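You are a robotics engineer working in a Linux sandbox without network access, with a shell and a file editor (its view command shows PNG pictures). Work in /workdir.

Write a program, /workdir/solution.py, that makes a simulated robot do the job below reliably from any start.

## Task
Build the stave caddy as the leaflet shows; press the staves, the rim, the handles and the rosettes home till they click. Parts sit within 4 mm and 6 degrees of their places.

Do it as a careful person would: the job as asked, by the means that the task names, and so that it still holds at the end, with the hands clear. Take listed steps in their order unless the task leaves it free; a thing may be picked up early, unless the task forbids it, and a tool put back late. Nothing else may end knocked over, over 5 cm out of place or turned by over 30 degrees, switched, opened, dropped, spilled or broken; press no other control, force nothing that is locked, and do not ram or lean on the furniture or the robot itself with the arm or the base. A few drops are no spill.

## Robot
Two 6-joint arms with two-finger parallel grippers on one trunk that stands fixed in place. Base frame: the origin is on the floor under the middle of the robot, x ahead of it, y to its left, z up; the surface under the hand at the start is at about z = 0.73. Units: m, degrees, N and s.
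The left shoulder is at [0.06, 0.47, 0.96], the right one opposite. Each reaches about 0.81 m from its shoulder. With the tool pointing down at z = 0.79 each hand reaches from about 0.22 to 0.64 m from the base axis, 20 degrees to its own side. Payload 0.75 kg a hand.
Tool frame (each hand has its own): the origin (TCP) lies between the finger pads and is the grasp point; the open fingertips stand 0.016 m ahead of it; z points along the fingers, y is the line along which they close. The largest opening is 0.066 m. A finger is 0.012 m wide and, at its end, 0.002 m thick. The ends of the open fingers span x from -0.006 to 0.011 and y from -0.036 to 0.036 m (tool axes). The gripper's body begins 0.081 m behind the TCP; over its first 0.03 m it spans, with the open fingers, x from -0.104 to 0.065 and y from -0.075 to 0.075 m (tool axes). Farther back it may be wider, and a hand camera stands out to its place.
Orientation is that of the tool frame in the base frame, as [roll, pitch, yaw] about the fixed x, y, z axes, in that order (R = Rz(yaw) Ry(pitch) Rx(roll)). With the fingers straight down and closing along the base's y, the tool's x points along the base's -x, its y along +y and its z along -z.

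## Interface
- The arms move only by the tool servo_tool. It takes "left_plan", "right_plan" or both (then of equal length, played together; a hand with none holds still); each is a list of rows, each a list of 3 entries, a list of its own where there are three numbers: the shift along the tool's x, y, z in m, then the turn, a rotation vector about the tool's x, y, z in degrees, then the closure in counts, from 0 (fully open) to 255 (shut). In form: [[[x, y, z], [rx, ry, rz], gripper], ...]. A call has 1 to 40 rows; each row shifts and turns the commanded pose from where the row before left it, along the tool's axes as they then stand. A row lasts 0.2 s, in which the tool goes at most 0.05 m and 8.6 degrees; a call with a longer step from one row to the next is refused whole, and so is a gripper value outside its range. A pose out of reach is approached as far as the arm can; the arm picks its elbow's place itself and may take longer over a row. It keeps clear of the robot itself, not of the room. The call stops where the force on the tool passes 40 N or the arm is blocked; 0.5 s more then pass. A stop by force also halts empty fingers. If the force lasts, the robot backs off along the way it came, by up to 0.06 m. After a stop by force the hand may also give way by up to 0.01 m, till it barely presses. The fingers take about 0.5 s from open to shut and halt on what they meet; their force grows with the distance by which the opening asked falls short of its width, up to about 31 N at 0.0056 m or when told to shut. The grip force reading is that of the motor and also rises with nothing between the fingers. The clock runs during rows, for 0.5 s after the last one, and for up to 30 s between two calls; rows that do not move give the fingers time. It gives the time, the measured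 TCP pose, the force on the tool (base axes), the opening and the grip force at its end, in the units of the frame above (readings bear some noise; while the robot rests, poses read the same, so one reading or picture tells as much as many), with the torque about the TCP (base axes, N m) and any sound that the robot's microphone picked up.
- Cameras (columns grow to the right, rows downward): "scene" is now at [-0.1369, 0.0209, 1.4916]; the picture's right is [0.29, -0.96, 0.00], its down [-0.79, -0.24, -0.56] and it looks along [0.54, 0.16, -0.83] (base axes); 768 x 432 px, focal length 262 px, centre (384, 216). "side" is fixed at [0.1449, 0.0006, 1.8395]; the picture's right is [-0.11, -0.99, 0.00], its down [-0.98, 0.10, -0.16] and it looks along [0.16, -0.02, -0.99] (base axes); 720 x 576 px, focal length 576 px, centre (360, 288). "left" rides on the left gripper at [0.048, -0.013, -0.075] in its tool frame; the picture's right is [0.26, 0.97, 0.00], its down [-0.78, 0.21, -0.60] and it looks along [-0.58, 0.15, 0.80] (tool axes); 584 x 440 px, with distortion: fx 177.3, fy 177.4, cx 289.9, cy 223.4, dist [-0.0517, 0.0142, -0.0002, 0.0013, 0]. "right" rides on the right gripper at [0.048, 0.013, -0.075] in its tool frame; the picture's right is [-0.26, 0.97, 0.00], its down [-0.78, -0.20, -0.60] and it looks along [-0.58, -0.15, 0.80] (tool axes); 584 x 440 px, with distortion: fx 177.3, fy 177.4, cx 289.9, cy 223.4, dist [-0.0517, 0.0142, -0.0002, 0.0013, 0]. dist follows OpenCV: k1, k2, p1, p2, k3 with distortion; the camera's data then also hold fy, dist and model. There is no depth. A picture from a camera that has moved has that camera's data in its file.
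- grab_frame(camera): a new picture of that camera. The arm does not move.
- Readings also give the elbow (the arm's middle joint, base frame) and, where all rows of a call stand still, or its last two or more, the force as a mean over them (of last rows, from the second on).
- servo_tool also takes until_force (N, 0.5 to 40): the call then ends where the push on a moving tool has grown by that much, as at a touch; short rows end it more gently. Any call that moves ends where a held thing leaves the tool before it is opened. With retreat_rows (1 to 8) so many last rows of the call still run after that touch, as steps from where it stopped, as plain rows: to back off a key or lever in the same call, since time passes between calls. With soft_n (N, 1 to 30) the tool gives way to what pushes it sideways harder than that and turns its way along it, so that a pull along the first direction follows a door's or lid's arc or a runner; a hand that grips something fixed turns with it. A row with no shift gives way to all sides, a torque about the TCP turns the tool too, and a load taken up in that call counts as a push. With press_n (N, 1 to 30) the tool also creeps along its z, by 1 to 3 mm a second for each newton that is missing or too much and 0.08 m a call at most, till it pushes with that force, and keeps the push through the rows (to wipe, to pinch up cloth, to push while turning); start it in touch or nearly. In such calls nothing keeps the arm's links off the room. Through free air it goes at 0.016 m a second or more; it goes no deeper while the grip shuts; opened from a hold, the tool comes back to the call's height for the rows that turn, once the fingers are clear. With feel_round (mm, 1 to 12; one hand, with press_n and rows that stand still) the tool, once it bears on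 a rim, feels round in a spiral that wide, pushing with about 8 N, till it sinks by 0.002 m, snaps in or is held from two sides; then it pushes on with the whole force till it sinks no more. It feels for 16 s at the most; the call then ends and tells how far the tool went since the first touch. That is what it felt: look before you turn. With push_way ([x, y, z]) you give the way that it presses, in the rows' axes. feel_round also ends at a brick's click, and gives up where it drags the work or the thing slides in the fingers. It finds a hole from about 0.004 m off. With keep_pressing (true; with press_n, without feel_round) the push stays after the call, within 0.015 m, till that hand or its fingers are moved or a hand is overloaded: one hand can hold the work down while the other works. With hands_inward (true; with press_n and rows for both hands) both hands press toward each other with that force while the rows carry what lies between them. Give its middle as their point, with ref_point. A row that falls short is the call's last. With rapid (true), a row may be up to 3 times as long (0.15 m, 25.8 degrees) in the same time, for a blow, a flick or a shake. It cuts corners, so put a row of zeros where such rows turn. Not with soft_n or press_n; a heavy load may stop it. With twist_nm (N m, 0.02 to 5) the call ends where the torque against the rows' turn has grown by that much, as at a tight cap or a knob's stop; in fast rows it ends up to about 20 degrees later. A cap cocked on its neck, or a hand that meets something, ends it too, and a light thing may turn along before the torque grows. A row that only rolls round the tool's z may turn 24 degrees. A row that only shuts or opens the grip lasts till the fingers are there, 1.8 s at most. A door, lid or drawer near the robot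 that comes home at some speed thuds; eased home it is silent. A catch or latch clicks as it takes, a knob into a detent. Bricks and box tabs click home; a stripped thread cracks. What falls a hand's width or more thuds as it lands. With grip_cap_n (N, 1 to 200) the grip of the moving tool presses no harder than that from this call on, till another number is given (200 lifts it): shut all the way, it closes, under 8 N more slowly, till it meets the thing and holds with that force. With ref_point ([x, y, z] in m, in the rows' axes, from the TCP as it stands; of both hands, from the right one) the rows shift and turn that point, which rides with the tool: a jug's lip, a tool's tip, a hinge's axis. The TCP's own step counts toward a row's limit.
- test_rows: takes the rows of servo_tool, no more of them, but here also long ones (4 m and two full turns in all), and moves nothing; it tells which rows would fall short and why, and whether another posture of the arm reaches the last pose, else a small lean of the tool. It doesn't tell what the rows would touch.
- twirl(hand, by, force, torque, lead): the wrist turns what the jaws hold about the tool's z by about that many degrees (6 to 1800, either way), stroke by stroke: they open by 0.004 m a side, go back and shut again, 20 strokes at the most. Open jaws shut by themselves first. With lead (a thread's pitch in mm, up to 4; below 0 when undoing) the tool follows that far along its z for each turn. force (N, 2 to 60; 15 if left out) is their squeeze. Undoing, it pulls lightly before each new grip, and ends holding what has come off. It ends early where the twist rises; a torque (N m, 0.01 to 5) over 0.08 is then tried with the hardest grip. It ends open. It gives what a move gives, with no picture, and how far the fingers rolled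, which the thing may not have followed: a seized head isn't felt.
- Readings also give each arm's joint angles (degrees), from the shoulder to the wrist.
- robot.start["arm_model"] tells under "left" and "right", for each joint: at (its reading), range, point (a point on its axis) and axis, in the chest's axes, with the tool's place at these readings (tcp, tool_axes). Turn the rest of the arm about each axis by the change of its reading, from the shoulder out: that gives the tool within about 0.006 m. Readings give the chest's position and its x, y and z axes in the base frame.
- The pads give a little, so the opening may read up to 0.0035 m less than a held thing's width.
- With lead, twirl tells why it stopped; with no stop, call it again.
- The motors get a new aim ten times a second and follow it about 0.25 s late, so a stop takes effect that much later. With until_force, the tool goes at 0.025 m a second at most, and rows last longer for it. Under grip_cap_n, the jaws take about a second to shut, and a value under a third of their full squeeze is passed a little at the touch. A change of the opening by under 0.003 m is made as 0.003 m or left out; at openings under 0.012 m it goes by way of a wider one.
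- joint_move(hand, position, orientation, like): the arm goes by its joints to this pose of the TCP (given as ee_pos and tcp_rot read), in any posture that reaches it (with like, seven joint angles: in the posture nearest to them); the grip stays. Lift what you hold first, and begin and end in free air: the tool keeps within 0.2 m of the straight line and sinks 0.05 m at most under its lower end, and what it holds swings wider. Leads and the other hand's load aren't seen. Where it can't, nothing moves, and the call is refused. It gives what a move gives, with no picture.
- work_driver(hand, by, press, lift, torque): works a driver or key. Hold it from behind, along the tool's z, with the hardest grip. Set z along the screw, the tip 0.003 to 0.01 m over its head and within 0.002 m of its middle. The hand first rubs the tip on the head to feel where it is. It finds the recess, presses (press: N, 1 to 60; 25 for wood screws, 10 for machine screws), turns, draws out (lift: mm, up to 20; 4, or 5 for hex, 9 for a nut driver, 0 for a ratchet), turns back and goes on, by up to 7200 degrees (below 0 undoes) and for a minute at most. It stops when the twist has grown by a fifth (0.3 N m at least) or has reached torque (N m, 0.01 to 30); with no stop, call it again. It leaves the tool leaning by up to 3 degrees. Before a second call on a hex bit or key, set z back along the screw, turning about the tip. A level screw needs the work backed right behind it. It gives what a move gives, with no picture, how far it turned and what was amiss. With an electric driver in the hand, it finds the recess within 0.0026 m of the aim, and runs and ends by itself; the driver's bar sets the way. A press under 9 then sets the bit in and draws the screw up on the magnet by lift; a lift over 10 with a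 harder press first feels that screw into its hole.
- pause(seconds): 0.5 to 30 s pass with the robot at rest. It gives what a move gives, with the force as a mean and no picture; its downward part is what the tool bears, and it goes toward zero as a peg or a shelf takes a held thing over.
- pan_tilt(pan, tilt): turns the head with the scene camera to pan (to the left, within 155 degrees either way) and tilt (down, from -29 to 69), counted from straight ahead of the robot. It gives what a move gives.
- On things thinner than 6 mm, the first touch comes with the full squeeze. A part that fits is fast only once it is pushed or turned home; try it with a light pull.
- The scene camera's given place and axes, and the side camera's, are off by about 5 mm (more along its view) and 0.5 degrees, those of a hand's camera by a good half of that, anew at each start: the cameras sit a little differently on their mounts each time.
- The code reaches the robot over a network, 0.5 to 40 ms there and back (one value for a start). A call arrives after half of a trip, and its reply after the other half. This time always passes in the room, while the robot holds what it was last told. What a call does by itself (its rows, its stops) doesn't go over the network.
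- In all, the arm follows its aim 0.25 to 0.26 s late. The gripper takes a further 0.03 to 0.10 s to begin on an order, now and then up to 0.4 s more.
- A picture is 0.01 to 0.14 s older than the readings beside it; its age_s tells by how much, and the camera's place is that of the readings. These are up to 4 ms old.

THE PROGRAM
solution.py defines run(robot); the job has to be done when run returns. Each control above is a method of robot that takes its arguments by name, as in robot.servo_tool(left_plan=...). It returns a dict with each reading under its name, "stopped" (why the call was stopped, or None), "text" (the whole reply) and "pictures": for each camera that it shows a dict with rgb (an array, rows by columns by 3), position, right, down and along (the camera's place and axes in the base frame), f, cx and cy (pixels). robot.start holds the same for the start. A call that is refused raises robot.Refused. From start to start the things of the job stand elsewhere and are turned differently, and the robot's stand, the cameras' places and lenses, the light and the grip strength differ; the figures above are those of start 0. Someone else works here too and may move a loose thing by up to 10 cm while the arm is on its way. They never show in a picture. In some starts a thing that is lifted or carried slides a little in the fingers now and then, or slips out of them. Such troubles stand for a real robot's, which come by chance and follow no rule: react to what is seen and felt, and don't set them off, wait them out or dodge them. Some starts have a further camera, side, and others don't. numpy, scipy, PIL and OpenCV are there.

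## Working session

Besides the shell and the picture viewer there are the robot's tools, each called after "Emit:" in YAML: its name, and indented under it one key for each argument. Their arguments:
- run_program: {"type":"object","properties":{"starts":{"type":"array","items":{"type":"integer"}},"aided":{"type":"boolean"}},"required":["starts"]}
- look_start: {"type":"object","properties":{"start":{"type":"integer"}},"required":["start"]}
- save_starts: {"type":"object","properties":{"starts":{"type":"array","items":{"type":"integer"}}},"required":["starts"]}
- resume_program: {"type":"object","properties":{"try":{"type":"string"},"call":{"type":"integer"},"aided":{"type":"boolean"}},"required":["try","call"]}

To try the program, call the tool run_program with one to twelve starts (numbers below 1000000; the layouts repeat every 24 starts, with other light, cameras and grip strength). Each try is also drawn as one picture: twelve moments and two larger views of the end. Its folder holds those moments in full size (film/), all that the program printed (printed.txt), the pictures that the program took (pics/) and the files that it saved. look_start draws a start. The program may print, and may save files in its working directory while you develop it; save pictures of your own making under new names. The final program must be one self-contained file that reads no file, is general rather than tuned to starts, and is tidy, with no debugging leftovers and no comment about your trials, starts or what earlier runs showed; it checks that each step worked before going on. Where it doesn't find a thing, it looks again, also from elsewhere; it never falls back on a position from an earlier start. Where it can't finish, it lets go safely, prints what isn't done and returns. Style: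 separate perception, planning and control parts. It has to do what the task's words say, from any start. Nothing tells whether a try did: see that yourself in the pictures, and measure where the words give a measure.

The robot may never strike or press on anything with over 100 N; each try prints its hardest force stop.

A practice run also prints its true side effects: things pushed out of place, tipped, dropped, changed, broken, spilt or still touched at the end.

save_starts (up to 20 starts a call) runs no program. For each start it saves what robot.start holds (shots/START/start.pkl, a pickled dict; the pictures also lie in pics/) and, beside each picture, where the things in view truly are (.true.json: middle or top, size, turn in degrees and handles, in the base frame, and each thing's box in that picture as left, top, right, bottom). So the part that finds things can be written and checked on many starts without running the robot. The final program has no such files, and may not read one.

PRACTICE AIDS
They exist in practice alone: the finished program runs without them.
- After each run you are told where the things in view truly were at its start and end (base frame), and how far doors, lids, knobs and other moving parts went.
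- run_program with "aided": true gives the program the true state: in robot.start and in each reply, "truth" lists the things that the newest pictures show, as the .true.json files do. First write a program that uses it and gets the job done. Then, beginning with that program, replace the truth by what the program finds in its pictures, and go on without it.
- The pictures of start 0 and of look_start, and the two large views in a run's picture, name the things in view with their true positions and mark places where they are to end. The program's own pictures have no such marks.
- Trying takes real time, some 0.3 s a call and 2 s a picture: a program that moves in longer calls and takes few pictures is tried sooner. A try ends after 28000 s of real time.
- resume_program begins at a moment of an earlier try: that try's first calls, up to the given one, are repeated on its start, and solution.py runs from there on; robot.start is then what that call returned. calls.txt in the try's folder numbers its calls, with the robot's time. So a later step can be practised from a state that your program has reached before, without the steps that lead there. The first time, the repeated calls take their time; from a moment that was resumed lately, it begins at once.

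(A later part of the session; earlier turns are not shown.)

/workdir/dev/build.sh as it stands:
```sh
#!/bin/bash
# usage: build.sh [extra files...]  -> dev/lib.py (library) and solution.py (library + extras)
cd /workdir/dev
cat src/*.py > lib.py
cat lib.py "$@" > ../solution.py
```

```bash
cd /workdir/dev; cat src/70_job.py src/80_steps.py; cat devlog.py e8.py
```

```text
# ======================================================================================
# The job: what is known of the table, and finding things on it
# ======================================================================================

# Distance, turn, lean and side lean of the views in which an arm learns its offsets.
LEARNING_VIEWS = [(0.22, 0, 0, 0), (0.21, -45, 10, 0), (0.21, 0, 10, -22), (0.21, 45, 10, 0), (0.21, 0, 10, 22),
                  (0.24, 0, 35, 0), (0.28, 20, 0, 0)]
PLATE_HEIGHTS = {"base": BASE_TOP, "rim": TRAY + RIM_THICKNESS}
MIDDLE_SPOTS = [(0.44, 0.0), (0.32, 0.0), (0.55, 0.0), (0.44, 0.12), (0.44, -0.12)]
RIGHT_SPOTS = [(0.33, -0.22), (0.25, -0.25), (0.43, -0.25), (0.33, -0.4), (0.45, -0.42), (0.23, -0.42), (0.33, -0.1),
               (0.55, -0.3), (0.55, -0.48), (0.33, -0.58)]


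def note(*words):
    pass


class Scout:
    """Looks for the parts with the hands' cameras and remembers where they are."""

    def __init__(self, robot):
        self.left, self.right = Arm(robot, "left"), Arm(robot, "right")
        self.records, self.outlines, self.table_views = [], {}, []
        self.places, self.rosettes = {}, []
        self.padded = False
        self.standing = np.zeros(len(STAVE_HOLES), bool)
        self.racked = np.ones(len(RACK_PLACES), bool)

    def home(self, arm):
        return pose((0.33, -0.36 * arm.chain.side, 1.0), hand_down(20 * arm.chain.side))

    def park(self, arm):
        if gap(arm.target, self.home(arm))[0] > 0.02:
            arm.travel(self.home(arm), 0.94)

    def look_at(self, arm, target, *how, floor=SAFE_HEIGHT):
        """Pictures the target; None if the arm cannot get such a view."""
        tool = viewpoint(arm.chain, np.asarray(target, float), *how, floor=floor)
        if tool is None:
            return None
        arm.travel(tool, floor)
        return arm.look()

    def sweep(self, arm, spots, floor=SAFE_HEIGHT):
        """Overviews of these spots of the table, one after the other."""
        for (x, y), turn in zip(spots, itertools.cycle((0, -30, 25))):
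            view = self.look_at(arm, (x, y, TRAY), 0.3, turn, floor=floor)
            if view is not None:
                yield view, (x, y)

    def near(self, arm, place, spots, floor=SAFE_HEIGHT):
        """Views of a place: two close ones, then overviews about it and of other spots."""
        for turn in (0, 35):
            view = self.look_at(arm, place, 0.22, turn, floor=floor)
            if view is not None:
                yield view, place[:2]
        around = [place[:2] + shift for shift in ((0, 0), (0.08, 0), (0, 0.1), (0, -0.1))]
        yield from self.sweep(arm, around + spots, floor)

    def learn(self, arm, name, spots, views):
        """Finds a plate and pictures it from several sides, for the arm's calibration."""
        z, taken = PLATE_HEIGHTS[name], []
        for view, _ in self.sweep(arm, spots):
            taken.append(view)
            sighting = sight_plates(view, z).get(name)
            if sighting:
                break
        else:
            raise Trouble("the %s is not to be seen" % name)
        self.records.append((arm.chain, name, z, sighting))
        for how in views:
            view = self.look_at(arm, sighting.plate[:3, 3], *how)
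            if view is not None:
                taken.append(view)
                found = sight_plates(view, z).get(name)
                if found:
                    sighting = found
                    self.records.append((arm.chain, name, z, found))
        if arm.chain not in self.outlines:
            arm.chain.mount_error, self.outlines[arm.chain] = sight_fingers(arm.chain, taken)
        plates = calibrate(self.records, self.outlines)
        for (_, kind, height, _), plate in zip(self.records, plates):
            self.places[kind] = levelled(plate, height)
        self.table_views += [(arm.chain, view) for view in taken]
        for chain, view in self.table_views:
            view.camera = chain.true_pose(view.joints) @ chain.mount()

    def get_ready(self):
        """Calibrates both arms on the base and the rim, and finds the stave rack."""
        for arm in (self.left, self.right):
            arm.jump(self.home(arm))
        self.learn(self.right, "base", MIDDLE_SPOTS, LEARNING_VIEWS)
        self.learn(self.right, "rim", RIGHT_SPOTS, LEARNING_VIEWS[:4])
        self.seek_rack()
        self.park(self.right)
        self.learn(self.left, "base", [self.places["base"][:2, 3]] + MIDDLE_SPOTS, LEARNING_VIEWS)

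    def seek_rack(self):
        """Finds the stave rack, starting behind the rim, and notes the rosettes that lie about it."""
        for spot in [self.places["rim"][:2, 3] + (0.2, -0.07), (0.5, -0.3), (0.6, -0.3), (0.5, -0.4), (0.5, -0.2)]:
            views = [self.look_at(self.right, (*spot, 0.78), 0.24, turn, 15) for turn in (-25, 25)]
            views = [view for view in views if view is not None]
            if views:
                rack, scores = find_rack(views, spot)
                note("rack", rack[:2, 3], scores)
                if np.median(scores) > 0.15:
                    self.places["rack"] = rack
                    return
        raise Trouble("the staves are not to be seen")

    def spot_caddy(self, view):
        """Notes the base's pose if the view shows it; returns whether it does."""
        known = self.places["base"]
        if not self.padded:
            sighting = sight_plates(view, BASE_TOP, least=7).get("base")
            if sighting:
                self.places["base"] = turned_like(levelled(sighting.plate, BASE_TOP), known)
            return bool(sighting)
        fits = [fit_caddy([view], known, self.standing)]
        if fits[0][1] < 0.7:
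            for pad in find_pads(view, known[:2, 3], 0.2, BASE_TOP):
                fits += [fit_caddy([view], turned_like(pad, known) @ inverse(self.pad_on_base), self.standing)]
        place, backing, each = max(fits, key=lambda fit: fit[1])
        note("caddy", (place - known)[:2, 3] / MM, wrap(yaw_of(place) - yaw_of(known)), [f[1] for f in fits], each)
        if backing > 0.5:
            self.places["base"] = place
        return backing > 0.5

    def seek_caddy(self, arm, floor=SAFE_HEIGHT):
        """Finds the base where it was, or else near by; returns the view that shows it."""
        for view, _ in self.near(arm, self.places["base"][:3, 3], MIDDLE_SPOTS, floor):
            if self.spot_caddy(view):
                return view
        raise Trouble("the base is not to be seen")

    def seek_pad(self):
        """Finds the pad in two views that agree, and notes the rosettes that they show."""
        arm = self.right
        start = self.places["pad"] if "pad" in self.places else self.places["rack"] @ flat_pose(-0.2, -0.09, 0, 0)
        for view, spot in self.near(arm, start[:3, 3], RIGHT_SPOTS + MIDDLE_SPOTS):
            for pad in find_pads(view, spot, 0.25, TRAY):
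                second = self.look_at(arm, pad[:3, 3], 0.19, -25)
                for again in find_pads(second, pad[:2, 3], 0.1, TRAY) if second else []:
                    if np.linalg.norm((again - pad)[:2, 3]) < 0.012:
                        self.places["pad"] = again
                        self.rosettes = [r for v in (view, second) for r in find_rosettes(v, pad[:2, 3], 0.13, TRAY + ROSETTE_FACE)]
                        return again
        raise Trouble("the pad is not to be seen")

    def tray_blocks(self):
        """What stands on the right tray."""
        rack = self.places["rack"]
        blocks = [Block(rack, (0.035, 0.112), TRAY + RACK_HEIGHT),
                  Block(rack @ ROSETTE_RACK, (0.012, 0.045), TRAY + RACK_HEIGHT),
                  Block(rack @ HANDLE_RACK, (0.047, 0.039), TRAY + 0.055)]
        blocks += [post(foot, STAVE_RADIUS, TRAY + STAVE_LENGTH) for foot in apply(rack, RACK_PLACES[self.racked])]
        return blocks + [post(face, ROSETTE_RADIUS, face[2] + 2 * MM) for face in self.rosettes]

    def stave_blocks(self):
        return [post(hole, STAVE_RADIUS, STAVE_TOP) for hole in apply(self.places["base"], STAVE_HOLES[self.standing])]


# ======================================================================================
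# The job: its steps
# ======================================================================================

CARRY_HEIGHT = 0.945
TCP = np.zeros(3)


class Job(Scout):
    def centre_base(self):
        """Hauls the base to where both arms reach it well."""
        arm = self.left
        spot, far = work_spot(*sight_room([view for _, view in self.table_views], self.places["base"]), self.places["base"])
        note("spot", spot[:2, 3], far[:2, 3])
        for _ in range(6):
            base = self.places["base"]
            turn = wrap(yaw_of(spot) - yaw_of(base), 180)
            way, detour = (np.linalg.norm((end - base)[:2, 3]) for end in (spot, far))
            note("base", base[:2, 3], yaw_of(base))
            if way < 0.015 and abs(turn) < 18:
                break
            end, way = (far, detour) if abs(turn) > 20 + way / 0.0015 and way < detour else (spot, way)
            limit = 10 + way / 0.0015
            self.haul(arm, base, flat_pose(*end[:3, 3], yaw_of(base) + np.clip(turn, -limit, limit)))
            self.seek_caddy(arm)
        self.park(arm)

    def haul(self, arm, start, end):
        grip, width, easy = plan_haul(arm.chain, start, end)
        note("haul", width, easy, tilt_of(grip))
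        corner = lowest_corner(30)
        arm.travel(shifted(start @ grip, 6 * MM * UP), 0.85, width)
        arm.settle(shifted(start @ grip, 6 * MM * UP), corner, within=1.2 * MM)
        arm.move(shifted(start @ grip, -3 * MM * UP), stride=0.004, free=False)
        arm.bear(start @ grip, corner, 8)
        depth = arm.at(corner)[2]
        distance, angle = gap(start, end)
        count = int(max(distance / 0.018, angle / 8)) + 1
        for share in np.r_[np.arange(1, count + 1) / count, 1]:
            arm.bear(blend(start, end, share) @ grip, corner, 8)
            if arm.at(corner)[2] > depth + 3.5 * MM:
                note("slipped out", share)
                break
        self.places["base"] = levelled(arm.tool @ inverse(grip), BASE_TOP)
        arm.relax()
        arm.move(shifted(arm.tool, 0.04 * UP), free=False)
        arm.closure = 0

    def lay_pad(self):
        """Lays the pad on the middle of the base, and sets it right until it lies true."""
        arm = self.right
        self.seek_caddy(arm)
        pad = self.seek_pad()
        for _ in range(5):
            self.carry_pad(arm, pad)
            base = self.places["base"]
            view = self.look_at(arm, base[:3, 3], 0.2)
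            pads = find_pads(view, base[:2, 3], 0.12, BASE_TOP)
            base, backing, _ = fit_caddy([view], base, self.standing)
            if pads and backing > 0.5:
                pad, self.places["base"] = turned_like(pads[0], base), base
                self.pad_on_base = inverse(base) @ pad
                note("pad on base", self.pad_on_base[:2, 3] / MM, yaw_of(self.pad_on_base), backing)
                if np.linalg.norm(self.pad_on_base[:2, 3]) < 2.2 * MM and abs(yaw_of(self.pad_on_base)) < 2.5:
                    self.padded = True
                    return
            else:
                pad = self.seek_pad()
        raise Trouble("the pad does not lie true")

    def carry_pad(self, arm, pad):
        blocks = self.tray_blocks() + [Block(self.places["rim"], BASE_HALF, self.places["rim"][2, 3])]
        easy, grip, pad, base = best_transfer(arm.chain, pad_grips(), OPEN, (either_way(pad), blocks, 0.06),
                                              (either_way(self.places["base"]), [], 0.06))
        note("pad grip", easy, 180 - tilt_of(grip), grip[:3, 3] / MM)
        arm.travel(shifted(pad @ grip, 0.045 * UP), SAFE_HEIGHT, OPEN)
        pads = find_pads(arm.look(), pad[:2, 3], 0.08, pad[2, 3])
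        if not pads or gap(turned_like(pads[0], pad), pad)[0] > 0.015:
            raise Trouble("the pad is no longer where it was")
        note("pad again", (pads[0] - pad)[:2, 3] / MM)
        pad = turned_like(pads[0], pad)
        arm.move(shifted(pad @ grip, 0.018 * UP))
        arm.settle(shifted(pad @ grip, 0.018 * UP))
        arm.move(pad @ grip, stride=0.008)
        held = inverse(pad) @ arm.tool
        arm.grip(0.052)
        note("pad width", arm.width, arm.reply["right_finger_force"], (held - grip)[:3, 3] / MM)
        if arm.width < 0.0535:
            raise Trouble("the pad is not in the fingers")
        grip = shifted(grip, (held - grip)[:3, 3] * [1, 0, 1])
        arm.move(shifted(arm.target, 0.02 * UP), stride=0.01, free=False)
        arm.travel(shifted(base @ grip, 0.06 * UP), SAFE_HEIGHT + 0.015)
        if not self.spot_caddy(arm.look()):
            self.seek_caddy(arm, SAFE_HEIGHT + 0.015)
        base = turned_like(self.places["base"], base)
        arm.travel(shifted(base @ grip, 5 * MM * UP), BASE_TOP + 0.06)
        arm.settle(shifted(base @ grip, 5 * MM * UP))
        arm.move(shifted(base @ grip, -0.5 * MM * UP), stride=0.003, free=False)
        arm.grip(OPEN)
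        arm.move(shifted(arm.tool, 0.03 * UP), stride=0.01, free=False)

    def set_stave(self):
        """Takes the next stave from the rack to the farthest free hole and presses it home."""
        arm = self.right
        holes = apply(self.places["base"], STAVE_HOLES)
        index = np.where(self.standing, 0, np.linalg.norm(holes - arm.chain.shoulder, axis=1)).argmax()
        slot = np.flatnonzero(self.racked)[0]
        self.racked[slot] = False
        foot = apply(self.places["rack"], RACK_PLACES[slot])
        easy, (pick, put) = stave_grip(arm.chain, [(foot + STAVE_LENGTH * UP, 0.026, self.tray_blocks(), 0.11),
                                                   ((*holes[index, :2], STAVE_TOP) * np.ones(3), 0.016, self.stave_blocks(), 0.11)])
        note("stave", slot, "hole", index, easy, 180 - tilt_of(pick))
        arm.travel(shifted(pick, 0.03 * UP), SAFE_HEIGHT, 0.026)
        seen, top, backing = sight_standing_stave(arm.look(), foot)
        note("racked", (seen - foot) / MM, backing)
        if backing < 0.5:
            raise Trouble("a stave is missing from the rack")
        pick = shifted(pick, seen - foot)
        arm.move(pick, stride=0.015)
        arm.settle(pick, within=1.2 * MM)
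        arm.grip(0)
        if not 4 * MM < arm.width < 12 * MM:
            raise Trouble("the stave is not in the fingers")
        ends = apply(inverse(arm.tool), [seen, top])
        arm.move(shifted(arm.target, 0.025 * UP), stride=0.012, rest=0, free=False)

        def upright(place):
            rotation = from_rotvec(np.degrees(np.cross(put[:3, :3] @ unit(ends[1] - ends[0]), UP))) @ put[:3, :3]
            return grip_at(place, rotation, ends[0])

        arm.travel(upright(apply(self.places["base"], (0, 0, 0.1))), CARRY_HEIGHT)
        if not self.spot_caddy(self.past_stave(arm, ends)):
            self.seek_caddy(arm, CARRY_HEIGHT)
            arm.travel(upright(apply(self.places["base"], (0, 0, 0.1))), CARRY_HEIGHT)
        arm.move(upright(apply(self.places["base"], (0, 0, 0.028))))
        view = arm.look()
        *seen, backing = sight_held_stave(view, arm.tool, *apply(arm.tool, ends))
        seen = apply(inverse(arm.tool), seen)
        note("held", (seen - ends).ravel() / MM, backing)
        if backing < 0.5:
            raise Trouble("the stave is not to be seen in the fingers")
        ends = seen
        self.spot_caddy(self.past_stave(arm, ends, view))
        hole = apply(self.places["base"], STAVE_HOLES[index])
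        arm.move(upright(hole + 0.028 * UP), upright(hole + 0.004 * UP))
        outward = unit((hole - arm.chain.shoulder) * [1, 1, 0])
        for ahead, aside in [(0, 0), (-2, 0), (2, 0), (0, 2), (0, -2), (-4, 0), (4, 0)]:
            aim = hole + (ahead * outward + aside * np.cross(UP, outward)) * MM
            arm.settle(upright(aim + 0.003 * UP), ends[0], within=0.6 * MM)
            before = arm.at(ends[0]) - aim
            arm.move(upright(aim - 0.006 * UP), stride=0.003, free=False)
            note("try", ahead, aside, before / MM, (arm.at(ends[0]) - hole) / MM)
            if arm.at(ends[0])[2] < hole[2] - 4 * MM:
                break
            arm.look()
        else:
            raise Trouble("the stave does not find its hole")
        clicks = arm.clicks
        arm.move(upright(hole - 0.012 * UP), stride=0.003, free=False)
        tool = arm.tool
        for newtons in (5, 9, 13, 16, 19):
            note("press", newtons, (arm.at(ends[0]) - hole) / MM, arm.force, arm.side_push[:2])
            if arm.clicks > clicks or arm.at(ends[0])[2] < hole[2] - HOLE_DEPTH - 4 * MM:
                break
            arm.bear(tool, TCP, newtons)
        note("pressed", arm.clicks - clicks, (arm.at(ends[0]) - hole) / MM, arm.force)
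        arm.relax()
        arm.grip(0.016)
        arm.move(shifted(arm.tool, 0.035 * UP), stride=0.015, free=False)
        self.standing[index] = True

    def past_stave(self, arm, ends, view=None):
        """A view in which the held stave is marked as hiding what lies behind it."""
        view = view or arm.look()
        view.hide(circles(apply(arm.tool, ends), 8 * MM)[0])
        return view

# ---------------- development harness (not part of the final program) ----------------
import pickle, time, os, traceback
np.set_printoptions(suppress=True, linewidth=200, precision=2)
LOG = open("log.txt", "w")
REC = dict(calls=[], views=[], notes=[])
def log(*a):
    print("[%d]" % Spy.n, *a, file=LOG); LOG.flush()
class Spy:
    n = 0
    truth = {}
    def __init__(self, robot):
        self.r = robot; self.start = robot.start; self.Refused = robot.Refused
        Spy.truth = robot.start.get("truth"); Spy.last_truth = Spy.truth
    def __getattr__(self, name):
        def call(**kw):
            r = getattr(self.r, name)(**kw); Spy.n += 1
            if r.get("truth") and name == "grab_frame": Spy.last_truth = r["truth"]
            REC["calls"].append((Spy.n, name, {k: v for k, v in kw.items() if not k.endswith("_plan")}, {k: v for k, v in r.items() if k not in ("pictures",)}))
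            extra = [l for l in r.get("text", "").split("\n") if l and not l.startswith(("left_", "right_", "time_s", "chest", "head pan", "right joints", "left joints"))]
            if name != "grab_frame" and extra: log("   >>", " | ".join(extra)[:300])
            return r
        return call
_look, _send = Arm.look, Arm.send
def look(self, *a, **k):
    v = _look(self, *a, **k); v.n = Spy.n; v.truth = Spy.last_truth
    REC["views"].append(dict(n=Spy.n, hand=self.name, joints=v.joints, width=v.width, camera=v.camera, offsets=self.chain.offsets.copy(), mount=self.chain.mount_error.copy(), truth=Spy.last_truth))
    return v
def send(self, aims, *a, **k):
    try: _send(self, aims, *a, **k)
    finally: REC["notes"].append(("send", Spy.n, self.name, np.array(aims), self.aim.copy(), self.joints.copy(), self.goal.copy(), self.trail.copy(), self.trails.copy(), None, self.force.copy(), self.width))
Arm.look, Arm.send = look, send
def save_rec(): pickle.dump(REC, open("rec.pkl", "wb"))
def things(name, truth=None): return [t for t in (truth or Spy.last_truth or []) if name in t["name"]]

def checkpoint(job, tag):
    log("checkpoint", tag)
    if tag != "ready": job = copy.copy(job); job.table_views = []; job.records = []; job.outlines = {}
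    class P(pickle.Pickler):
        def persistent_id(self, o): return "robot" if isinstance(o, Spy) else None
        def reducer_override(self, o):
            if isinstance(o, View): return (View.__new__, (View,), {k: ({} if k == "cache" else v.astype(np.uint8) if k in ("rgb", "free") else v) for k, v in o.__dict__.items()})
            return NotImplemented
    import sys, types
    m = sys.modules.setdefault(__name__, types.ModuleType(__name__)); m.__dict__.update({k: v for k, v in globals().items() if isinstance(v, type)})
    with open("ck_%d.pkl" % Spy.n, "wb") as f: P(f).dump(job)
def restore(robot, path):
    class U(pickle.Unpickler):
        def persistent_load(self, i): return robot
        def find_class(self, m, n): return globals()[n] if n in globals() and isinstance(globals()[n], type) and not m.startswith(("numpy", "scipy")) else super().find_class(m, n)
    Spy.n = int(path.split("_")[-1][:-4])
    job = U(open(path, "rb")).load()
    for _, v in getattr(job, "table_views", []): v.rgb, v.free = v.rgb.astype(np.float32), v.free.astype(np.float32)
    fresh = Job(robot)
    for o, f in ((job, fresh), (job.left, fresh.left), (job.right, fresh.right)):
        for k, v in f.__dict__.items(): o.__dict__.setdefault(k, v)
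    return job

def state(a, tag=""):
    T = a.tool; r = a.reply
    log(tag, "p", T[:3, 3] * 1000, "err", (T - a.target)[:3, 3] * 1000, "F", a.force, "w", round(a.width * 1000, 1), "side", a.side_push[:2])
def observe(arm, c, d=0.2, z=0.83):
    out = bearing(c - arm.chain.shoulder)
    for lean in range(70, 0, -3):
        T = pose(np.array([c[0], c[1], z]) - d * heading(out), hand_down(out, lean))
        if arm.chain.margin(T) > 0: break
    log("observer lean", lean)
    arm.move(shifted(T, [0, 0, 0.05]), T)
def guarded(f):
    def run(robot):
        robot = Spy(robot)
        try: f(robot)
        except Exception:
            log(traceback.format_exc()); print(traceback.format_exc()[-300:])
        finally: save_rec()
    return run
def note(*w): log(*[round(float(x), 3) if isinstance(x, (float, np.floating)) else np.array(x) if isinstance(x, list) else x for x in w])

@guarded
def run(robot):
    job = Job(robot); job.get_ready(); checkpoint(job, "ready")
    for a in (job.left, job.right): log(a.chain.offsets, a.chain.mount_error)
    job.centre_base(); checkpoint(job, "centred")
    job.lay_pad(); checkpoint(job, "pad")
    for k in range(10):
        job.set_stave(); checkpoint(job, "stave")
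    job.seek_caddy(job.right); job.park(job.right); checkpoint(job, "staves")
```

```bash
cd /workdir/dev; cat src/30_holes.py src/35_calib.py src/40_edges.py src/41_table.py
```

```text
# ======================================================================================
# Perception: drilled plates and the arms' calibration
# ======================================================================================

def dark_spots(view):
    """Column, row and area of each dark, oval spot on a light ground."""
    if "spots" in view.cache:
        return view.cache["spots"]
    grey = view.rgb.mean(2)
    ground = cv2.morphologyEx(grey, cv2.MORPH_CLOSE, cv2.getStructuringElement(cv2.MORPH_ELLIPSE, (25, 25)))
    ratio = view.cache["ratio"] = grey / np.maximum(ground, 1)
    _, labels, boxes, _ = cv2.connectedComponentsWithStats(((ratio < 0.65) & (ground > 60)).astype(np.uint8))
    spots = []
    for label, (x, y, w, h, area) in enumerate(boxes):
        if not 5 < area < 500 or min(x, y, grey.shape[1] - x - w, grey.shape[0] - y - h) < 3:
            continue
        window = np.s_[y - 2:y + h + 2, x - 2:x + w + 2]
        near = cv2.dilate((labels[window] == label).astype(np.uint8), np.ones((3, 3)))
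        m = cv2.moments(np.clip((0.85 - ratio[window]) / 0.4, 0, 1) * near)
        oval = 4 * np.pi * np.sqrt(max(m["mu20"] * m["mu02"] - m["mu11"] ** 2, 1e-9)) / m["m00"]
        if m["m00"] > 0.75 * oval and view.free[window][near > 0].min() > 0:
            spots.append((x - 2 + m["m10"] / m["m00"], y - 2 + m["m01"] / m["m00"], m["m00"]))
    view.cache["spots"] = np.array(spots).reshape(-1, 3)
    return view.cache["spots"]


def spots_on_level(view, z):
    """The dark spots as pixels, as points at height z, and their diameters there."""
    spots = dark_spots(view)
    if len(spots) == 0:
        return np.zeros((0, 2)), np.zeros((0, 3)), np.zeros(0)
    points, across, down = (view.on_level(spots[:, :2] + d, z) for d in ((0, 0), (1, 0), (0, 1)))
    sizes = np.sqrt(4 / np.pi * spots[:, 2] * np.abs(np.cross(across - points, down - points)[:, 2]))
    near = np.linalg.norm(points - view.eye, axis=1) < 0.6
    return spots[near, :2], points[near], sizes[near]


class Sighting:
    """Holes of a plate in one picture, and the plate's pose that follows from them."""

    def __init__(self, view, holes, pixels, plate):
        self.view, self.holes, self.pixels = view, holes, pixels
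        self.plate = nudged(plate, gauss_newton(lambda d: self.errors(nudged(plate, d)).ravel(), np.zeros(6)))
        self.from_camera = inverse(view.camera) @ self.plate
        self.miss = np.sqrt(np.mean(self.errors(self.plate) ** 2))

    def errors(self, plate, camera=None):
        return self.view.project(apply(plate, self.holes), camera) - self.pixels


def pattern_guesses(points, pattern, slack):
    """Placements of a flat pattern on points, the best first: which of its holes lie on which point."""
    p, m = points[:, 0] + 1j * points[:, 1], pattern[:, 0] + 1j * pattern[:, 1]
    i, j = np.nonzero(~np.eye(len(p), dtype=bool))
    guesses = []
    for a, b in itertools.combinations(range(len(m)), 2):
        scale = (p[j] - p[i]) / (m[b] - m[a])
        fits = np.abs(np.abs(scale) - 1) < slack
        if abs(m[b] - m[a]) < 0.07 or not fits.any():
            continue
        placed = p[i[fits], None] + scale[fits, None] * (m - m[a])
        distances = np.abs(placed[..., None] - p)
        scores = np.clip(1 - (distances.min(2) / 0.012) ** 2, 0, 1).sum(1)
        for k in np.argsort(-scores)[:3]:
            origin = placed[k, 0] - scale[fits][k] * m[0]
            guesses.append((scores[k], origin, np.degrees(np.angle(scale[fits][k])), distances[k]))
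    guesses.sort(key=lambda g: -g[0])
    return [g[1:] for g in guesses if g[0] > 4.5]


def sight_plates(view, z, least=8):
    """The plates at about height z that show their stave holes, by kind: "base" and "rim"."""
    pixels, points, diameters = spots_on_level(view, z)
    fitting = (diameters > 6.5 * MM) & (diameters < 14 * MM)
    pixels, points = pixels[fitting], points[fitting]
    plates = {}
    if len(points) < least:
        return plates
    for origin, yaw, distances in pattern_guesses(points, STAVE_HOLES, 0.25)[:60]:
        plate, limit = flat_pose(origin.real, origin.imag, z, yaw), 0.009
        if any(np.linalg.norm((s.plate - plate)[:2, 3]) < 0.07 for s in plates.values()):
            continue
        for _ in range(3):
            found = distances.min(1) < limit
            if found.sum() < 5:
                break
            sighting = Sighting(view, STAVE_HOLES[found], pixels[distances.argmin(1)[found]], plate)
            plate, limit = sighting.plate, 1.5
            distances = np.linalg.norm(view.project(apply(plate, STAVE_HOLES))[:, None] - pixels, axis=2)
        else:
            if found.sum() >= least and sighting.miss < 0.35 and tilt_of(plate) < 15:
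                small_holes = apply(plate, RIM_HOLES[10:])
                dark = view.read(view.project(small_holes), view.cache["ratio"])[view.shows(small_holes)] < 0.75
                plates.setdefault("rim" if dark.sum() > 0.6 * len(dark) else "base", sighting)
    return plates


def levelled(plate, z):
    return flat_pose(plate[0, 3], plate[1, 3], z, yaw_of(plate))


def turned_like(plate, other):
    """A plate looks the same after half a turn: of its two poses, the one nearer to the other."""
    return plate if abs(wrap(yaw_of(plate) - yaw_of(other))) < 90 else plate @ flat_pose(0, 0, 0, 180)


OFFSET_SPREAD = np.array([1.0, 1.0, 1.5, 4.0, 4.0, 4.0])


def calibrate(records, outlines):
    """Sets the joint offsets and camera mounts that make the sighted plates lie flat and keep still.

    A record holds a chain, a plate's name, its height and a sighting; outlines are those of each
    chain's fingers. A plate that was moved between two sightings only loses that one tie.
    Returns by how much each sighting misses its height.
    """
    chains = list(outlines)
    heights = np.array([z for _, _, z, _ in records])
    names = [name for _, name, _, _ in records]
    ties = [(i, names.index(name, i + 1)) for i, name in enumerate(names) if name in names[i + 1:]]

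    def plates(x):
        own = dict(zip(chains, x.reshape(-1, 12)))
        mounts = {chain: chain.mount(own[chain][6:]) for chain in chains}
        return np.array([chain.forward(s.view.joints + own[chain][:6]) @ mounts[chain] @ s.from_camera
                         for chain, _, _, s in records])

    def residuals(x, slack):
        p = plates(x)
        parts = [soften(p[:, 2, 3] - heights, 0.5 * MM * slack), soften(p[:, :2, 2].ravel(), 0.004 * slack)]
        for i, j in ties:
            turn = wrap(yaw_of(p[i]) - yaw_of(p[j]), 180)
            parts.append(soften(np.r_[(p[i, :2, 3] - p[j, :2, 3]) / MM, 2 * turn], 0.5 * slack))
        for chain, own in zip(chains, x.reshape(-1, 12)):
            parts += [own[:6] / OFFSET_SPREAD, own[6:] / MOUNT_SPREAD, finger_errors(chain, outlines[chain], own[6:])]
        return np.concatenate(parts)

    x = np.concatenate([np.r_[chain.offsets, chain.mount_error] for chain in chains])
    for slack in (12, 4, 1):
        x = gauss_newton(lambda x: residuals(x, slack), x, rounds=3)
    for chain, own in zip(chains, x.reshape(-1, 12)):
        chain.offsets, chain.mount_error = own[:6], own[6:]
    return plates(x)


# ======================================================================================
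# Perception: outlines
# ======================================================================================

def edge_strength(view, points, tangents):
    """How clearly an edge runs through each point along its tangent (-1 to 1), and whether it shows."""
    if "edges" not in view.cache:
        fine = cv2.resize(np.log(view.rgb + 25), None, fx=2, fy=2, interpolation=cv2.INTER_CUBIC)
        fine = cv2.GaussianBlur(fine, (0, 0), 0.9)
        gx, gy = cv2.Sobel(fine, cv2.CV_32F, 1, 0) / 4, cv2.Sobel(fine, cv2.CV_32F, 0, 1) / 4
        view.cache["edges"] = np.dstack([(gx * gx).mean(2), (gx * gy).mean(2), (gy * gy).mean(2)])
    pixels = view.project(points)
    tx, ty = np.moveaxis(unit(view.project(points + tangents * MM) - pixels), -1, 0)
    xx, xy, yy = np.moveaxis(view.read(2 * pixels + 0.5, view.cache["edges"]), -1, 0)
    along = np.sqrt(np.maximum(xx * tx * tx + 2 * xy * tx * ty + yy * ty * ty, 0))
    across = np.sqrt(np.maximum(xx + yy - along * along, 0))
    shown = view.read(pixels, view.free) > 0.99
    return shown * (across - along) / (across + 0.06), shown


def cord_edges(view, centres, tangents, radius, flat=None):
    """Edge strengths on both sides of a round cord, or of one drawn out by the vector flat."""
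    side = unit(np.cross(tangents, centres - view.eye))
    offset = radius * side
    if flat is not None:
        offset = offset + np.sign((side * flat).sum(-1, keepdims=True)) * flat
    return edge_strength(view, np.stack([centres + offset, centres - offset]), tangents)


def rod_score(views, feet, tops, count=8):
    """How clearly the views show both sides of staves that run from these feet to these tops."""
    shares = np.linspace(0, 1, count)[:, None]
    centres = feet[..., None, :] + shares * (tops - feet)[..., None, :]
    total, weight = 0.0, 0.0
    for view in views:
        strength, shown = cord_edges(view, centres, unit(tops - feet)[..., None, :], STAVE_RADIUS)
        sides = strength.sum(-1)
        total = total + 0.5 * sides.mean(0) + 0.5 * sides.min(0)
        weight = weight + shown.sum(-1).mean(0)
    return total / np.maximum(weight, 0.7 * count)


def standing_score(views, places, low, high):
    """rod_score for upright staves, between two heights."""
    flat = np.asarray(places)[..., :3] * [1, 1, 0]
    return rod_score(views, flat + low * UP, flat + high * UP)


def climb(score, start, steps, rounds=5):
    """Searches ever finer grids about the best parameters so far; returns them and their score."""
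    best, steps = np.array(start, float), np.array(steps, float)
    reach = range(-2, 3) if len(best) <= 3 else range(-1, 2)
    grid = np.array(list(itertools.product(reach, repeat=len(best))))
    for _ in range(rounds):
        trials = best + grid * steps
        scores = score(trials)
        best, steps = trials[scores.argmax()], steps * (0.5 if len(best) <= 3 else 0.7)
    return best, scores.max()


def laid_out(trials, points, shift=True):
    """A model's points (or, without shift, its directions) for each trial of x, y and yaw."""
    turned = (points[:, 0] + 1j * points[:, 1]) * np.exp(1j * np.radians(trials[:, 2:3]))
    if shift:
        turned = turned + trials[:, :1] + 1j * trials[:, 1:2]
    return np.stack([turned.real, turned.imag, np.broadcast_to(points[:, 2], turned.shape)], -1)


def trial_of(place):
    return np.array([place[0, 3], place[1, 3], yaw_of(place)])


class Chart:
    """A grid on a level plane, for looking at the table from straight above."""

    def __init__(self, middle, half, z, cell):
        self.cell = cell
        steps = np.arange(-round(half / cell), round(half / cell) + 1) * cell
        self.points = np.stack(np.broadcast_arrays(middle[0] + steps[None, :], middle[1] + steps[:, None], z), -1)

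    def of(self, view, layer=None):
        return view.read(view.project(self.points), layer)

    def stencil(self, paint, half, yaw):
        """A small chart of a model, turned by yaw; paint gives its value at a model's x and y."""
        steps = np.arange(-round(half / self.cell), round(half / self.cell) + 1) * self.cell
        local = (steps[None, :] + 1j * steps[:, None]) * np.exp(-1j * np.radians(yaw))
        return paint(local.real, local.imag).astype(np.float32)

    def matches(self, layer, paint, half, yaws, count, apart):
        """The best places (x, y, yaw, score) of a stencil on a layer, no two closer than apart."""
        layer = layer.astype(np.float32)
        maps = np.array([cv2.filter2D(layer, -1, self.stencil(paint, half, yaw), borderType=cv2.BORDER_CONSTANT)
                         for yaw in yaws])
        best, which, found = maps.max(0), maps.argmax(0), []
        for _ in range(count):
            cell = np.unravel_index(best.argmax(), best.shape)
            found.append((*self.points[cell][:2], yaws[which[cell]], best[cell]))
            best[np.linalg.norm(self.points - self.points[cell], axis=2) < apart] = -np.inf
        return found


def box_distance(x, y, half_x, half_y, radius=0.0):
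    """Distance beyond the outline of a rectangle with rounded corners; negative inside."""
    dx, dy = np.abs(x) - half_x + radius, np.abs(y) - half_y + radius
    return np.hypot(np.maximum(dx, 0), np.maximum(dy, 0)) + np.minimum(np.maximum(dx, dy), 0) - radius


def trace(view, points, tangents, image, reach):
    """The edges next to an outline: their pixels, normals and weights; NaN weighs what is hidden."""
    pixels = view.project(points)
    normals = unit(view.project(points + tangents * MM) - pixels)[:, ::-1] * [1, -1]
    steps = np.arange(-reach - 1.25, reach + 1.26, 0.25)
    profiles = view.read(pixels[:, None] + normals[:, None] * steps[:, None], image).reshape(len(points), len(steps), -1)
    slopes, steps = np.sqrt(np.mean((profiles[:, 8:] - profiles[:, :-8]) ** 2, axis=2)), steps[4:-4]
    peaks = (slopes[:, 1:-1] >= slopes[:, :-2]) & (slopes[:, 1:-1] >= slopes[:, 2:])
    ranks = peaks * slopes[:, 1:-1] * np.exp(-(steps[1:-1] / reach) ** 2)
    best, rows = ranks.argmax(1) + 1, np.arange(len(points))
    before, top, after = (slopes[rows, best + k] for k in (-1, 0, 1))
    offsets = steps[best] + 0.125 * np.clip((after - before) / np.maximum(2 * top - before - after, 1e-6), -1, 1)
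    weights = (ranks.max(1) > 0) * np.clip((top - 5) / 15, 0, 1)
    shown = view.read(pixels, view.free) > 0.99
    return pixels + normals * offsets[:, None], normals, np.where(shown, weights, np.nan)


def fit_outline(views, outline, spread, start=None, layer=None, reaches=(3.0, 2.0, 1.5)):
    """Fits a model to the edges in some views.

    outline(parameters, eye) gives the model's points and tangents; each parameter is expected
    within its spread of zero. Returns the parameters, and for each view and point how well an
    edge bears it out (0 to 1; NaN where it is hidden).
    """
    spread = np.array(spread, float)
    x = np.zeros(len(spread)) if start is None else start / spread
    images = [view.rgb if layer is None else layer(view) for view in views]

    def misses(x):
        return np.array([((view.project(outline(x * spread, view.eye)[0]) - edge) * normal).sum(1)
                         for view, (edge, normal, _) in zip(views, traces)])

    for reach in reaches:
        traces = [trace(view, *outline(x * spread, view.eye), image, reach) for view, image in zip(views, images)]
        weights = np.array([t[2] for t in traces])
        x = gauss_newton(lambda x: np.r_[(soften(misses(x), 0.15 * reach) * np.nan_to_num(weights)).ravel(),
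                                         soften(x, 1.0)], x, 3)
    return x * spread, weights * (np.abs(misses(x)) < 0.8)


def support(marks):
    """The share of an outline's visible points that edges bear out; little if few are visible."""
    return np.nansum(marks) / max(np.isfinite(marks).sum(), 0.3 * np.size(marks))


def circles(centres, radius, count=10):
    """Points and tangents of level circles."""
    angles = 2 * np.pi * np.arange(count) / count
    out = np.column_stack([np.cos(angles), np.sin(angles), np.zeros(count)])
    points = np.reshape(centres, (-1, 1, 3)) + radius * out
    return points.reshape(-1, 3), np.tile(np.cross(UP, out), (len(points), 1))


def box_sides(half_x, half_y, inset, count):
    """Points along a rectangle's four sides, short of its corners, and their outward normals."""
    points, normals = [], []
    for angle, (out, along) in zip((0, 90, 180, 270), itertools.cycle([(half_x, half_y), (half_y, half_x)])):
        points += [out * heading(angle) + s * heading(angle + 90) for s in np.linspace(inset - along, along - inset, count)]
        normals += [heading(angle)] * count
    return np.array(points), np.array(normals)


def moved(place, change):
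    """A level pose shifted along the base's x and y (mm) and turned."""
    return flat_pose(place[0, 3] + change[0] * MM, place[1, 3] + change[1] * MM, place[2, 3], yaw_of(place) + change[2])


# ======================================================================================
# Perception: the table
# ======================================================================================

def mosaic(chart, views):
    """The middle colour of each cell of a chart over the views that show it; black if none does."""
    layers = np.array([np.where(view.shows(chart.points)[..., None], chart.of(view), np.nan) for view in views])
    layers[0][np.isnan(layers).all(0)] = 0
    return np.nanmedian(layers, 0).astype(np.float32)


def sight_room(views, base):
    """Points of the table about the base, and how far each is from the nearest edge of anything else."""
    chart = Chart((0.42, base[1, 3]), 0.27, TABLE, 2 * MM)
    smooth = cv2.GaussianBlur(np.log(mosaic(chart, views) + 25), (0, 0), 1.0)
    slope = np.hypot(cv2.Sobel(smooth, cv2.CV_32F, 1, 0), cv2.Sobel(smooth, cv2.CV_32F, 0, 1)).max(2) / 8
    local = apply(inverse(base), chart.points)
    edges = (slope > 0.035) & (box_distance(local[..., 0], local[..., 1], *BASE_HALF) > 0.02)
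    labels, _ = ndimage.label(edges, np.ones((3, 3)))
    edges &= np.bincount(labels.ravel())[labels] > 120
    return chart.points, ndimage.distance_transform_edt(~edges) * chart.cell
```

```bash
cd /workdir/dev; cat src/42_staves.py src/43_pad.py src/48_caddy.py; cat off.py mont.py
```

```text
# ======================================================================================
# Perception: the parts
# ======================================================================================

RACKED = (TRAY + RACK_HEIGHT + 4 * MM, TRAY + STAVE_LENGTH - STAVE_TAPER)


def find_rack(views, middle):
    """The pose of the stave rack, by its two rows of staves, and how clearly each stave shows."""
    chart = Chart(middle, 0.24, 0.0, 1.6 * MM)
    layer = np.concatenate([standing_score(views, rows, *RACKED) for rows in np.array_split(chart.points, 6)])
    layer = cv2.dilate(layer.astype(np.float32), np.ones((3, 3)))

    def paint(x, y):
        return (np.hypot(x[..., None] - RACK_PLACES[:, 0], y[..., None] - RACK_PLACES[:, 1]) < 1.6 * MM).any(-1)

    def score(trials):
        return standing_score(views, laid_out(trials, RACK_PLACES), *RACKED).mean(1)

    guesses = chart.matches(layer, paint, 0.11, np.arange(-45, 45.1, 1.5), 4, 0.006)
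    best = max((climb(score, guess[:3], (MM, MM, 0.6), 4) for guess in guesses), key=lambda fit: fit[1])[0]
    rack = flat_pose(*best[:2], TRAY, best[2])
    return rack, standing_score(views, apply(rack, RACK_PLACES), *RACKED)


def stave_outline(eye, feet, tops, bare, with_foot=False):
    """Points and tangents of staves as seen from the eye: the sides, from the share bare of their
    length up, then the top face and, if wanted, the near half of the foot."""
    feet, tops = np.asarray(feet)[..., None, :], np.asarray(tops)[..., None, :]
    axis = unit(tops - feet)
    side = unit(np.cross(axis, tops - eye))
    front = np.cross(axis, side)
    centres = feet + np.linspace(bare, 0.92, 6)[:, None] * (tops - feet)
    points = [centres + STAVE_RADIUS * side, centres - STAVE_RADIUS * side]
    tangents = [np.broadcast_to(axis, centres.shape)] * 2
    arcs = [(tops, STAVE_END_RADIUS, np.arange(0, 360, 36))]
    if with_foot:
        arcs.append((feet + STAVE_TAPER * axis, STAVE_RADIUS, np.linspace(-50, 50, 8)))
    for centre, radius, angles in arcs:
        cos, sin = np.cos(np.radians(angles))[:, None], np.sin(np.radians(angles))[:, None]
        points.append(centre + radius * (cos * front + sin * side))
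        tangents.append(cos * side - sin * front)
    return np.concatenate(points, -2), np.concatenate(tangents, -2)


def fit_stave(view, ends, grid, spread, bare, with_foot=False):
    """The foot and the top of a stave whose ends(parameters) are nearly known, and the fit's support."""
    def outline(parameters, eye):
        return stave_outline(eye, *ends(parameters), bare, with_foot)

    trials = np.array(list(itertools.product(*grid)), float)
    scores = edge_strength(view, *outline(trials, view.eye))[0].mean(1) - 0.01 * (soften(trials / spread, 1) ** 2).sum(1)
    parameters, marks = fit_outline([view], outline, spread, trials[scores.argmax()], reaches=(2.0, 1.5))
    return *ends(parameters), support(marks)


def sight_standing_stave(view, foot):
    """Foot, top and support of an upright stave near this foot."""
    def ends(shift):
        place = foot + shift @ np.eye(3)[:2] * MM
        return place, place + STAVE_LENGTH * UP

    return fit_stave(view, ends, [np.arange(-9, 9.1, 0.75)] * 2, (6, 6), 0.3)


def sight_held_stave(view, tool, foot, top):
    """Foot, top and support of the stave in the fingers; it may have swung in them or slid."""
    across = tool[:3, 1]
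    along = unit(np.cross(across, UP))

    def ends(p):
        upper = top + p[..., 2:] @ np.array([along, across, UP]) * MM
        lower = foot + p[..., :2] @ np.array([along, across]) * MM
        return upper + STAVE_LENGTH * unit(lower - upper), upper

    view = copy.copy(view)
    view.free = np.ones_like(view.free)
    grid = [np.arange(-24, 24.1, 1), np.arange(-5, 5.1, 1), np.arange(-4, 4.1, 1), [0], np.arange(-14, 6.1, 2)]
    return fit_stave(view, ends, grid, (6, 2, 1.5, 0.5, 1), 0.06, with_foot=True)


PAD_CORE = box_sides(*np.subtract(PAD_HALF, PAD_ROUNDING), 3 * MM, 9)


def blueness(view):
    if "blue" not in view.cache:
        view.cache["blue"] = 150 * np.log((view.rgb[..., 2] + 15) / (view.rgb[..., 1] + 15))
    return view.cache["blue"]


def fit_pad(views, place):
    """The pose of the pad's underside, from a guess, and how well its outline bears that out."""
    def outline(change, eye):
        pad = moved(place, change)
        points, normals = apply(pad, PAD_CORE[0]), PAD_CORE[1] @ pad[:3, :3].T
        far = ((eye - points) * normals).sum(1) < 0
        points[:, 2] += np.where(far, PAD_THICKNESS - PAD_ROUNDING, PAD_ROUNDING)
        tangents = np.cross(UP, normals)
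        return points + PAD_ROUNDING * unit(np.cross(tangents, eye - points)), tangents

    change, marks = fit_outline(views, outline, (10, 10, 10), layer=blueness, reaches=(6, 3, 2))
    return moved(place, change), support(marks)


def pad_guesses(view, middle, half, z):
    """Poses of patches that are purple and as large as the pad, the likeliest first."""
    chart = Chart(middle, half, z + 0.7 * PAD_THICKNESS, 2 * MM)
    shown = view.shows(chart.points)
    if not shown.any():
        return []
    layer = chart.of(view, blueness(view))
    layer = shown * np.clip(layer - np.median(layer[shown]), -15, 70)

    def paint(x, y):
        beyond = box_distance(x, y, *PAD_HALF)
        inside, around = beyond < 0, (beyond > 4 * MM) & (beyond < 16 * MM)
        return inside / inside.sum() - around / around.sum()

    found = chart.matches(layer, paint, 0.07, np.arange(0, 180, 5), 3, 0.05)
    return [flat_pose(x, y, z, yaw) for x, y, yaw, score in found if score > 12]


def find_pads(view, middle, half, z):
    """Poses at which the view seems to show the pad lying at height z, the likeliest first."""
    fits = sorted((fit_pad([view], guess) for guess in pad_guesses(view, middle, half, z)), key=lambda fit: -fit[1])
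    return [place for place, backing in fits if backing > 0.6]


def redness(view):
    if "red" not in view.cache:
        view.cache["red"] = np.log(view.rgb + 10) @ np.float32([100, -170, 70])
    return view.cache["red"]


def find_rosettes(view, middle, half, z):
    """The middles of the red rosettes whose faces are at height z."""
    chart = Chart(middle, half, z, 1.5 * MM)
    layer = view.shows(chart.points) * np.clip(chart.of(view, redness(view)), 0, 70)

    def paint(x, y):
        r = np.hypot(x, y) / ROSETTE_RADIUS
        petals, heart, around = (r > 0.5) & (r < 0.85), r < 0.25, (r > 1.2) & (r < 1.6)
        return petals / petals.sum() - 0.4 * heart / heart.sum() - 0.6 * around / around.sum()

    return [np.array([x, y, z]) for x, y, _, score in chart.matches(layer, paint, 0.025, [0], 4, 0.025) if score > 25]


def fit_caddy(views, place, standing):
    """The base's pose, from a guess, by its free holes and the staves that stand in the others.

    Returns the pose, the fit's support, and the support for each hole or its stave.
    """
    views = [copy.copy(view) for view in views]
    for view in views:
        view.free = view.free.copy()
        view.hide(apply(place, np.vstack([rectangle(46, 29, 0), rectangle(44, 27, 14)])))

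    def outline(change, eye):
        holes = apply(moved(place, change), STAVE_HOLES)
        staves = stave_outline(eye, holes - HOLE_DEPTH * UP, holes + (STAVE_LENGTH - HOLE_DEPTH) * UP, 0.3)
        rings = circles(holes, HOLE_RADIUS, 22)
        return [np.where(standing[:, None, None], stave, ring.reshape(stave.shape)).reshape(-1, 3)
                for stave, ring in zip(staves, rings)]

    change, marks = fit_outline(views, outline, (10, 10, 10))
    each = marks.reshape(len(views), len(STAVE_HOLES), -1).swapaxes(0, 1)
    return moved(place, change), support(marks), np.array([support(m) for m in each])
from lib import *
import pickle,json,glob,os,time
np.set_printoptions(suppress=True,linewidth=220,precision=2)
def rundir(r): return r if os.path.isdir(r) else sorted(glob.glob(f'/workdir/runs/{r}*'))[0]
import functools
@functools.lru_cache(64)
def rec(r):
    R=pickle.load(open(rundir(r)+'/rec.pkl','rb'))
    for h in ('left','right'):
        fs=sorted((f for f in glob.glob(f'{rundir(r)}/pics/*_{h}.png') if not os.path.basename(f).startswith('000')),key=lambda f:int(os.path.basename(f).split('_')[0]))
        vs=[d for d in R['views'] if d['hand']==h]
        for d,f in zip(vs[::-1],fs[::-1]): d['file']=f
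    return R
LENS=dict(f=177.3,fy=177.4,cx=289.9,cy=223.4,dist=[-0.0517,0.0142,-0.0002,0.0013,0])
import geo
_p=geo.start(0)['pictures']['right']; LENS={k:_p[k] for k in LENS}
def chain_of(d):
    ch=Chain(d['hand']); ch.offsets=d['offsets']; ch.mount_error=d['mount']; return ch
def load(r,d,ch=None):
    rgb=cv2.imread(d['file'])[...,::-1]
    ch=ch or chain_of(d)
    v=View(dict(LENS,rgb=rgb),ch.true_pose(d['joints'])@ch.mount(),d['joints'],d['width']); mask_fingers(v,ch.mount()); v.n=d['n']; v.truth=d.get('truth'); v.chain=ch; v.hand=d['hand']
    return v
def getview(r,n,ch=None): return load(r,[d for d in rec(r)['views'] if d['n']==n][0],ch)
def bgr(v): return np.ascontiguousarray(np.clip(v.rgb if hasattr(v,'rgb') else v,0,255).astype(np.uint8)[...,::-1])
def draw(v,pts=(),scale=2,colour=(0,255,0),im=None,r=1):
    if im is None: im=cv2.resize(bgr(v),None,fx=scale,fy=scale,interpolation=cv2.INTER_CUBIC)
    for u in v.project(np.asarray(pts).reshape(-1,3)) if len(pts) else []:
        if np.abs(u).max()<2000: cv2.circle(im,tuple(int(round(c*16)) for c in (u+0.5)*scale-0.5),r*16,colour,-1,cv2.LINE_AA,4)
    return im
def ortho(v,frame,hx,hy,res=0.25e-3):
    xs=np.arange(-hx,hx,res)+res/2; ys=np.arange(-hy,hy,res)+res/2
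    P=np.stack(np.broadcast_arrays(xs[None,:],-ys[:,None],0.),-1)
    u=v.project(apply(frame,P)).astype(np.float32)
    return cv2.remap(bgr(v),u,None,cv2.INTER_CUBIC)
from mont import mont
def things(name,truth): return [t for t in truth or [] if name in t['name']]
import sys, cv2, numpy as np, os
def mont(files, out, cols=3, scale=1.0, crop=None):
    ims=[]
    for f in files:
        im=cv2.imread(f) if isinstance(f,str) else f
        if crop: im=im[crop[1]:crop[3],crop[0]:crop[2]]
        im=cv2.resize(im,None,fx=scale,fy=scale,interpolation=cv2.INTER_CUBIC if scale>1 else cv2.INTER_AREA)
        if isinstance(f,str): cv2.putText(im,os.path.basename(f)[:-4],(4,14),0,0.5,(0,255,255),1)
        ims.append(im)
    H=max(i.shape[0] for i in ims); W=max(i.shape[1] for i in ims)
    ims=[cv2.copyMakeBorder(i,0,H-i.shape[0]+2,0,W-i.shape[1]+2,0) for i in ims]
    while len(ims)%cols: ims.append(np.zeros_like(ims[0]))
    cv2.imwrite(out,np.vstack([np.hstack(ims[i:i+cols]) for i in range(0,len(ims),cols)]))
if __name__=='__main__':
    import argparse
    a=argparse.ArgumentParser(); a.add_argument('files',nargs='+'); a.add_argument('-o',default='/workdir/v/a.png'); a.add_argument('-c',type=int,default=3); a.add_argument('-s',type=float,default=1); a.add_argument('--crop',type=int,nargs=4)
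    a=a.parse_args(); mont(a.files,a.o,a.c,a.s,a.crop)
```

```bash
cd /workdir/dev; ./build.sh devlog.py e8.py; echo ok
```

```text
ok
```

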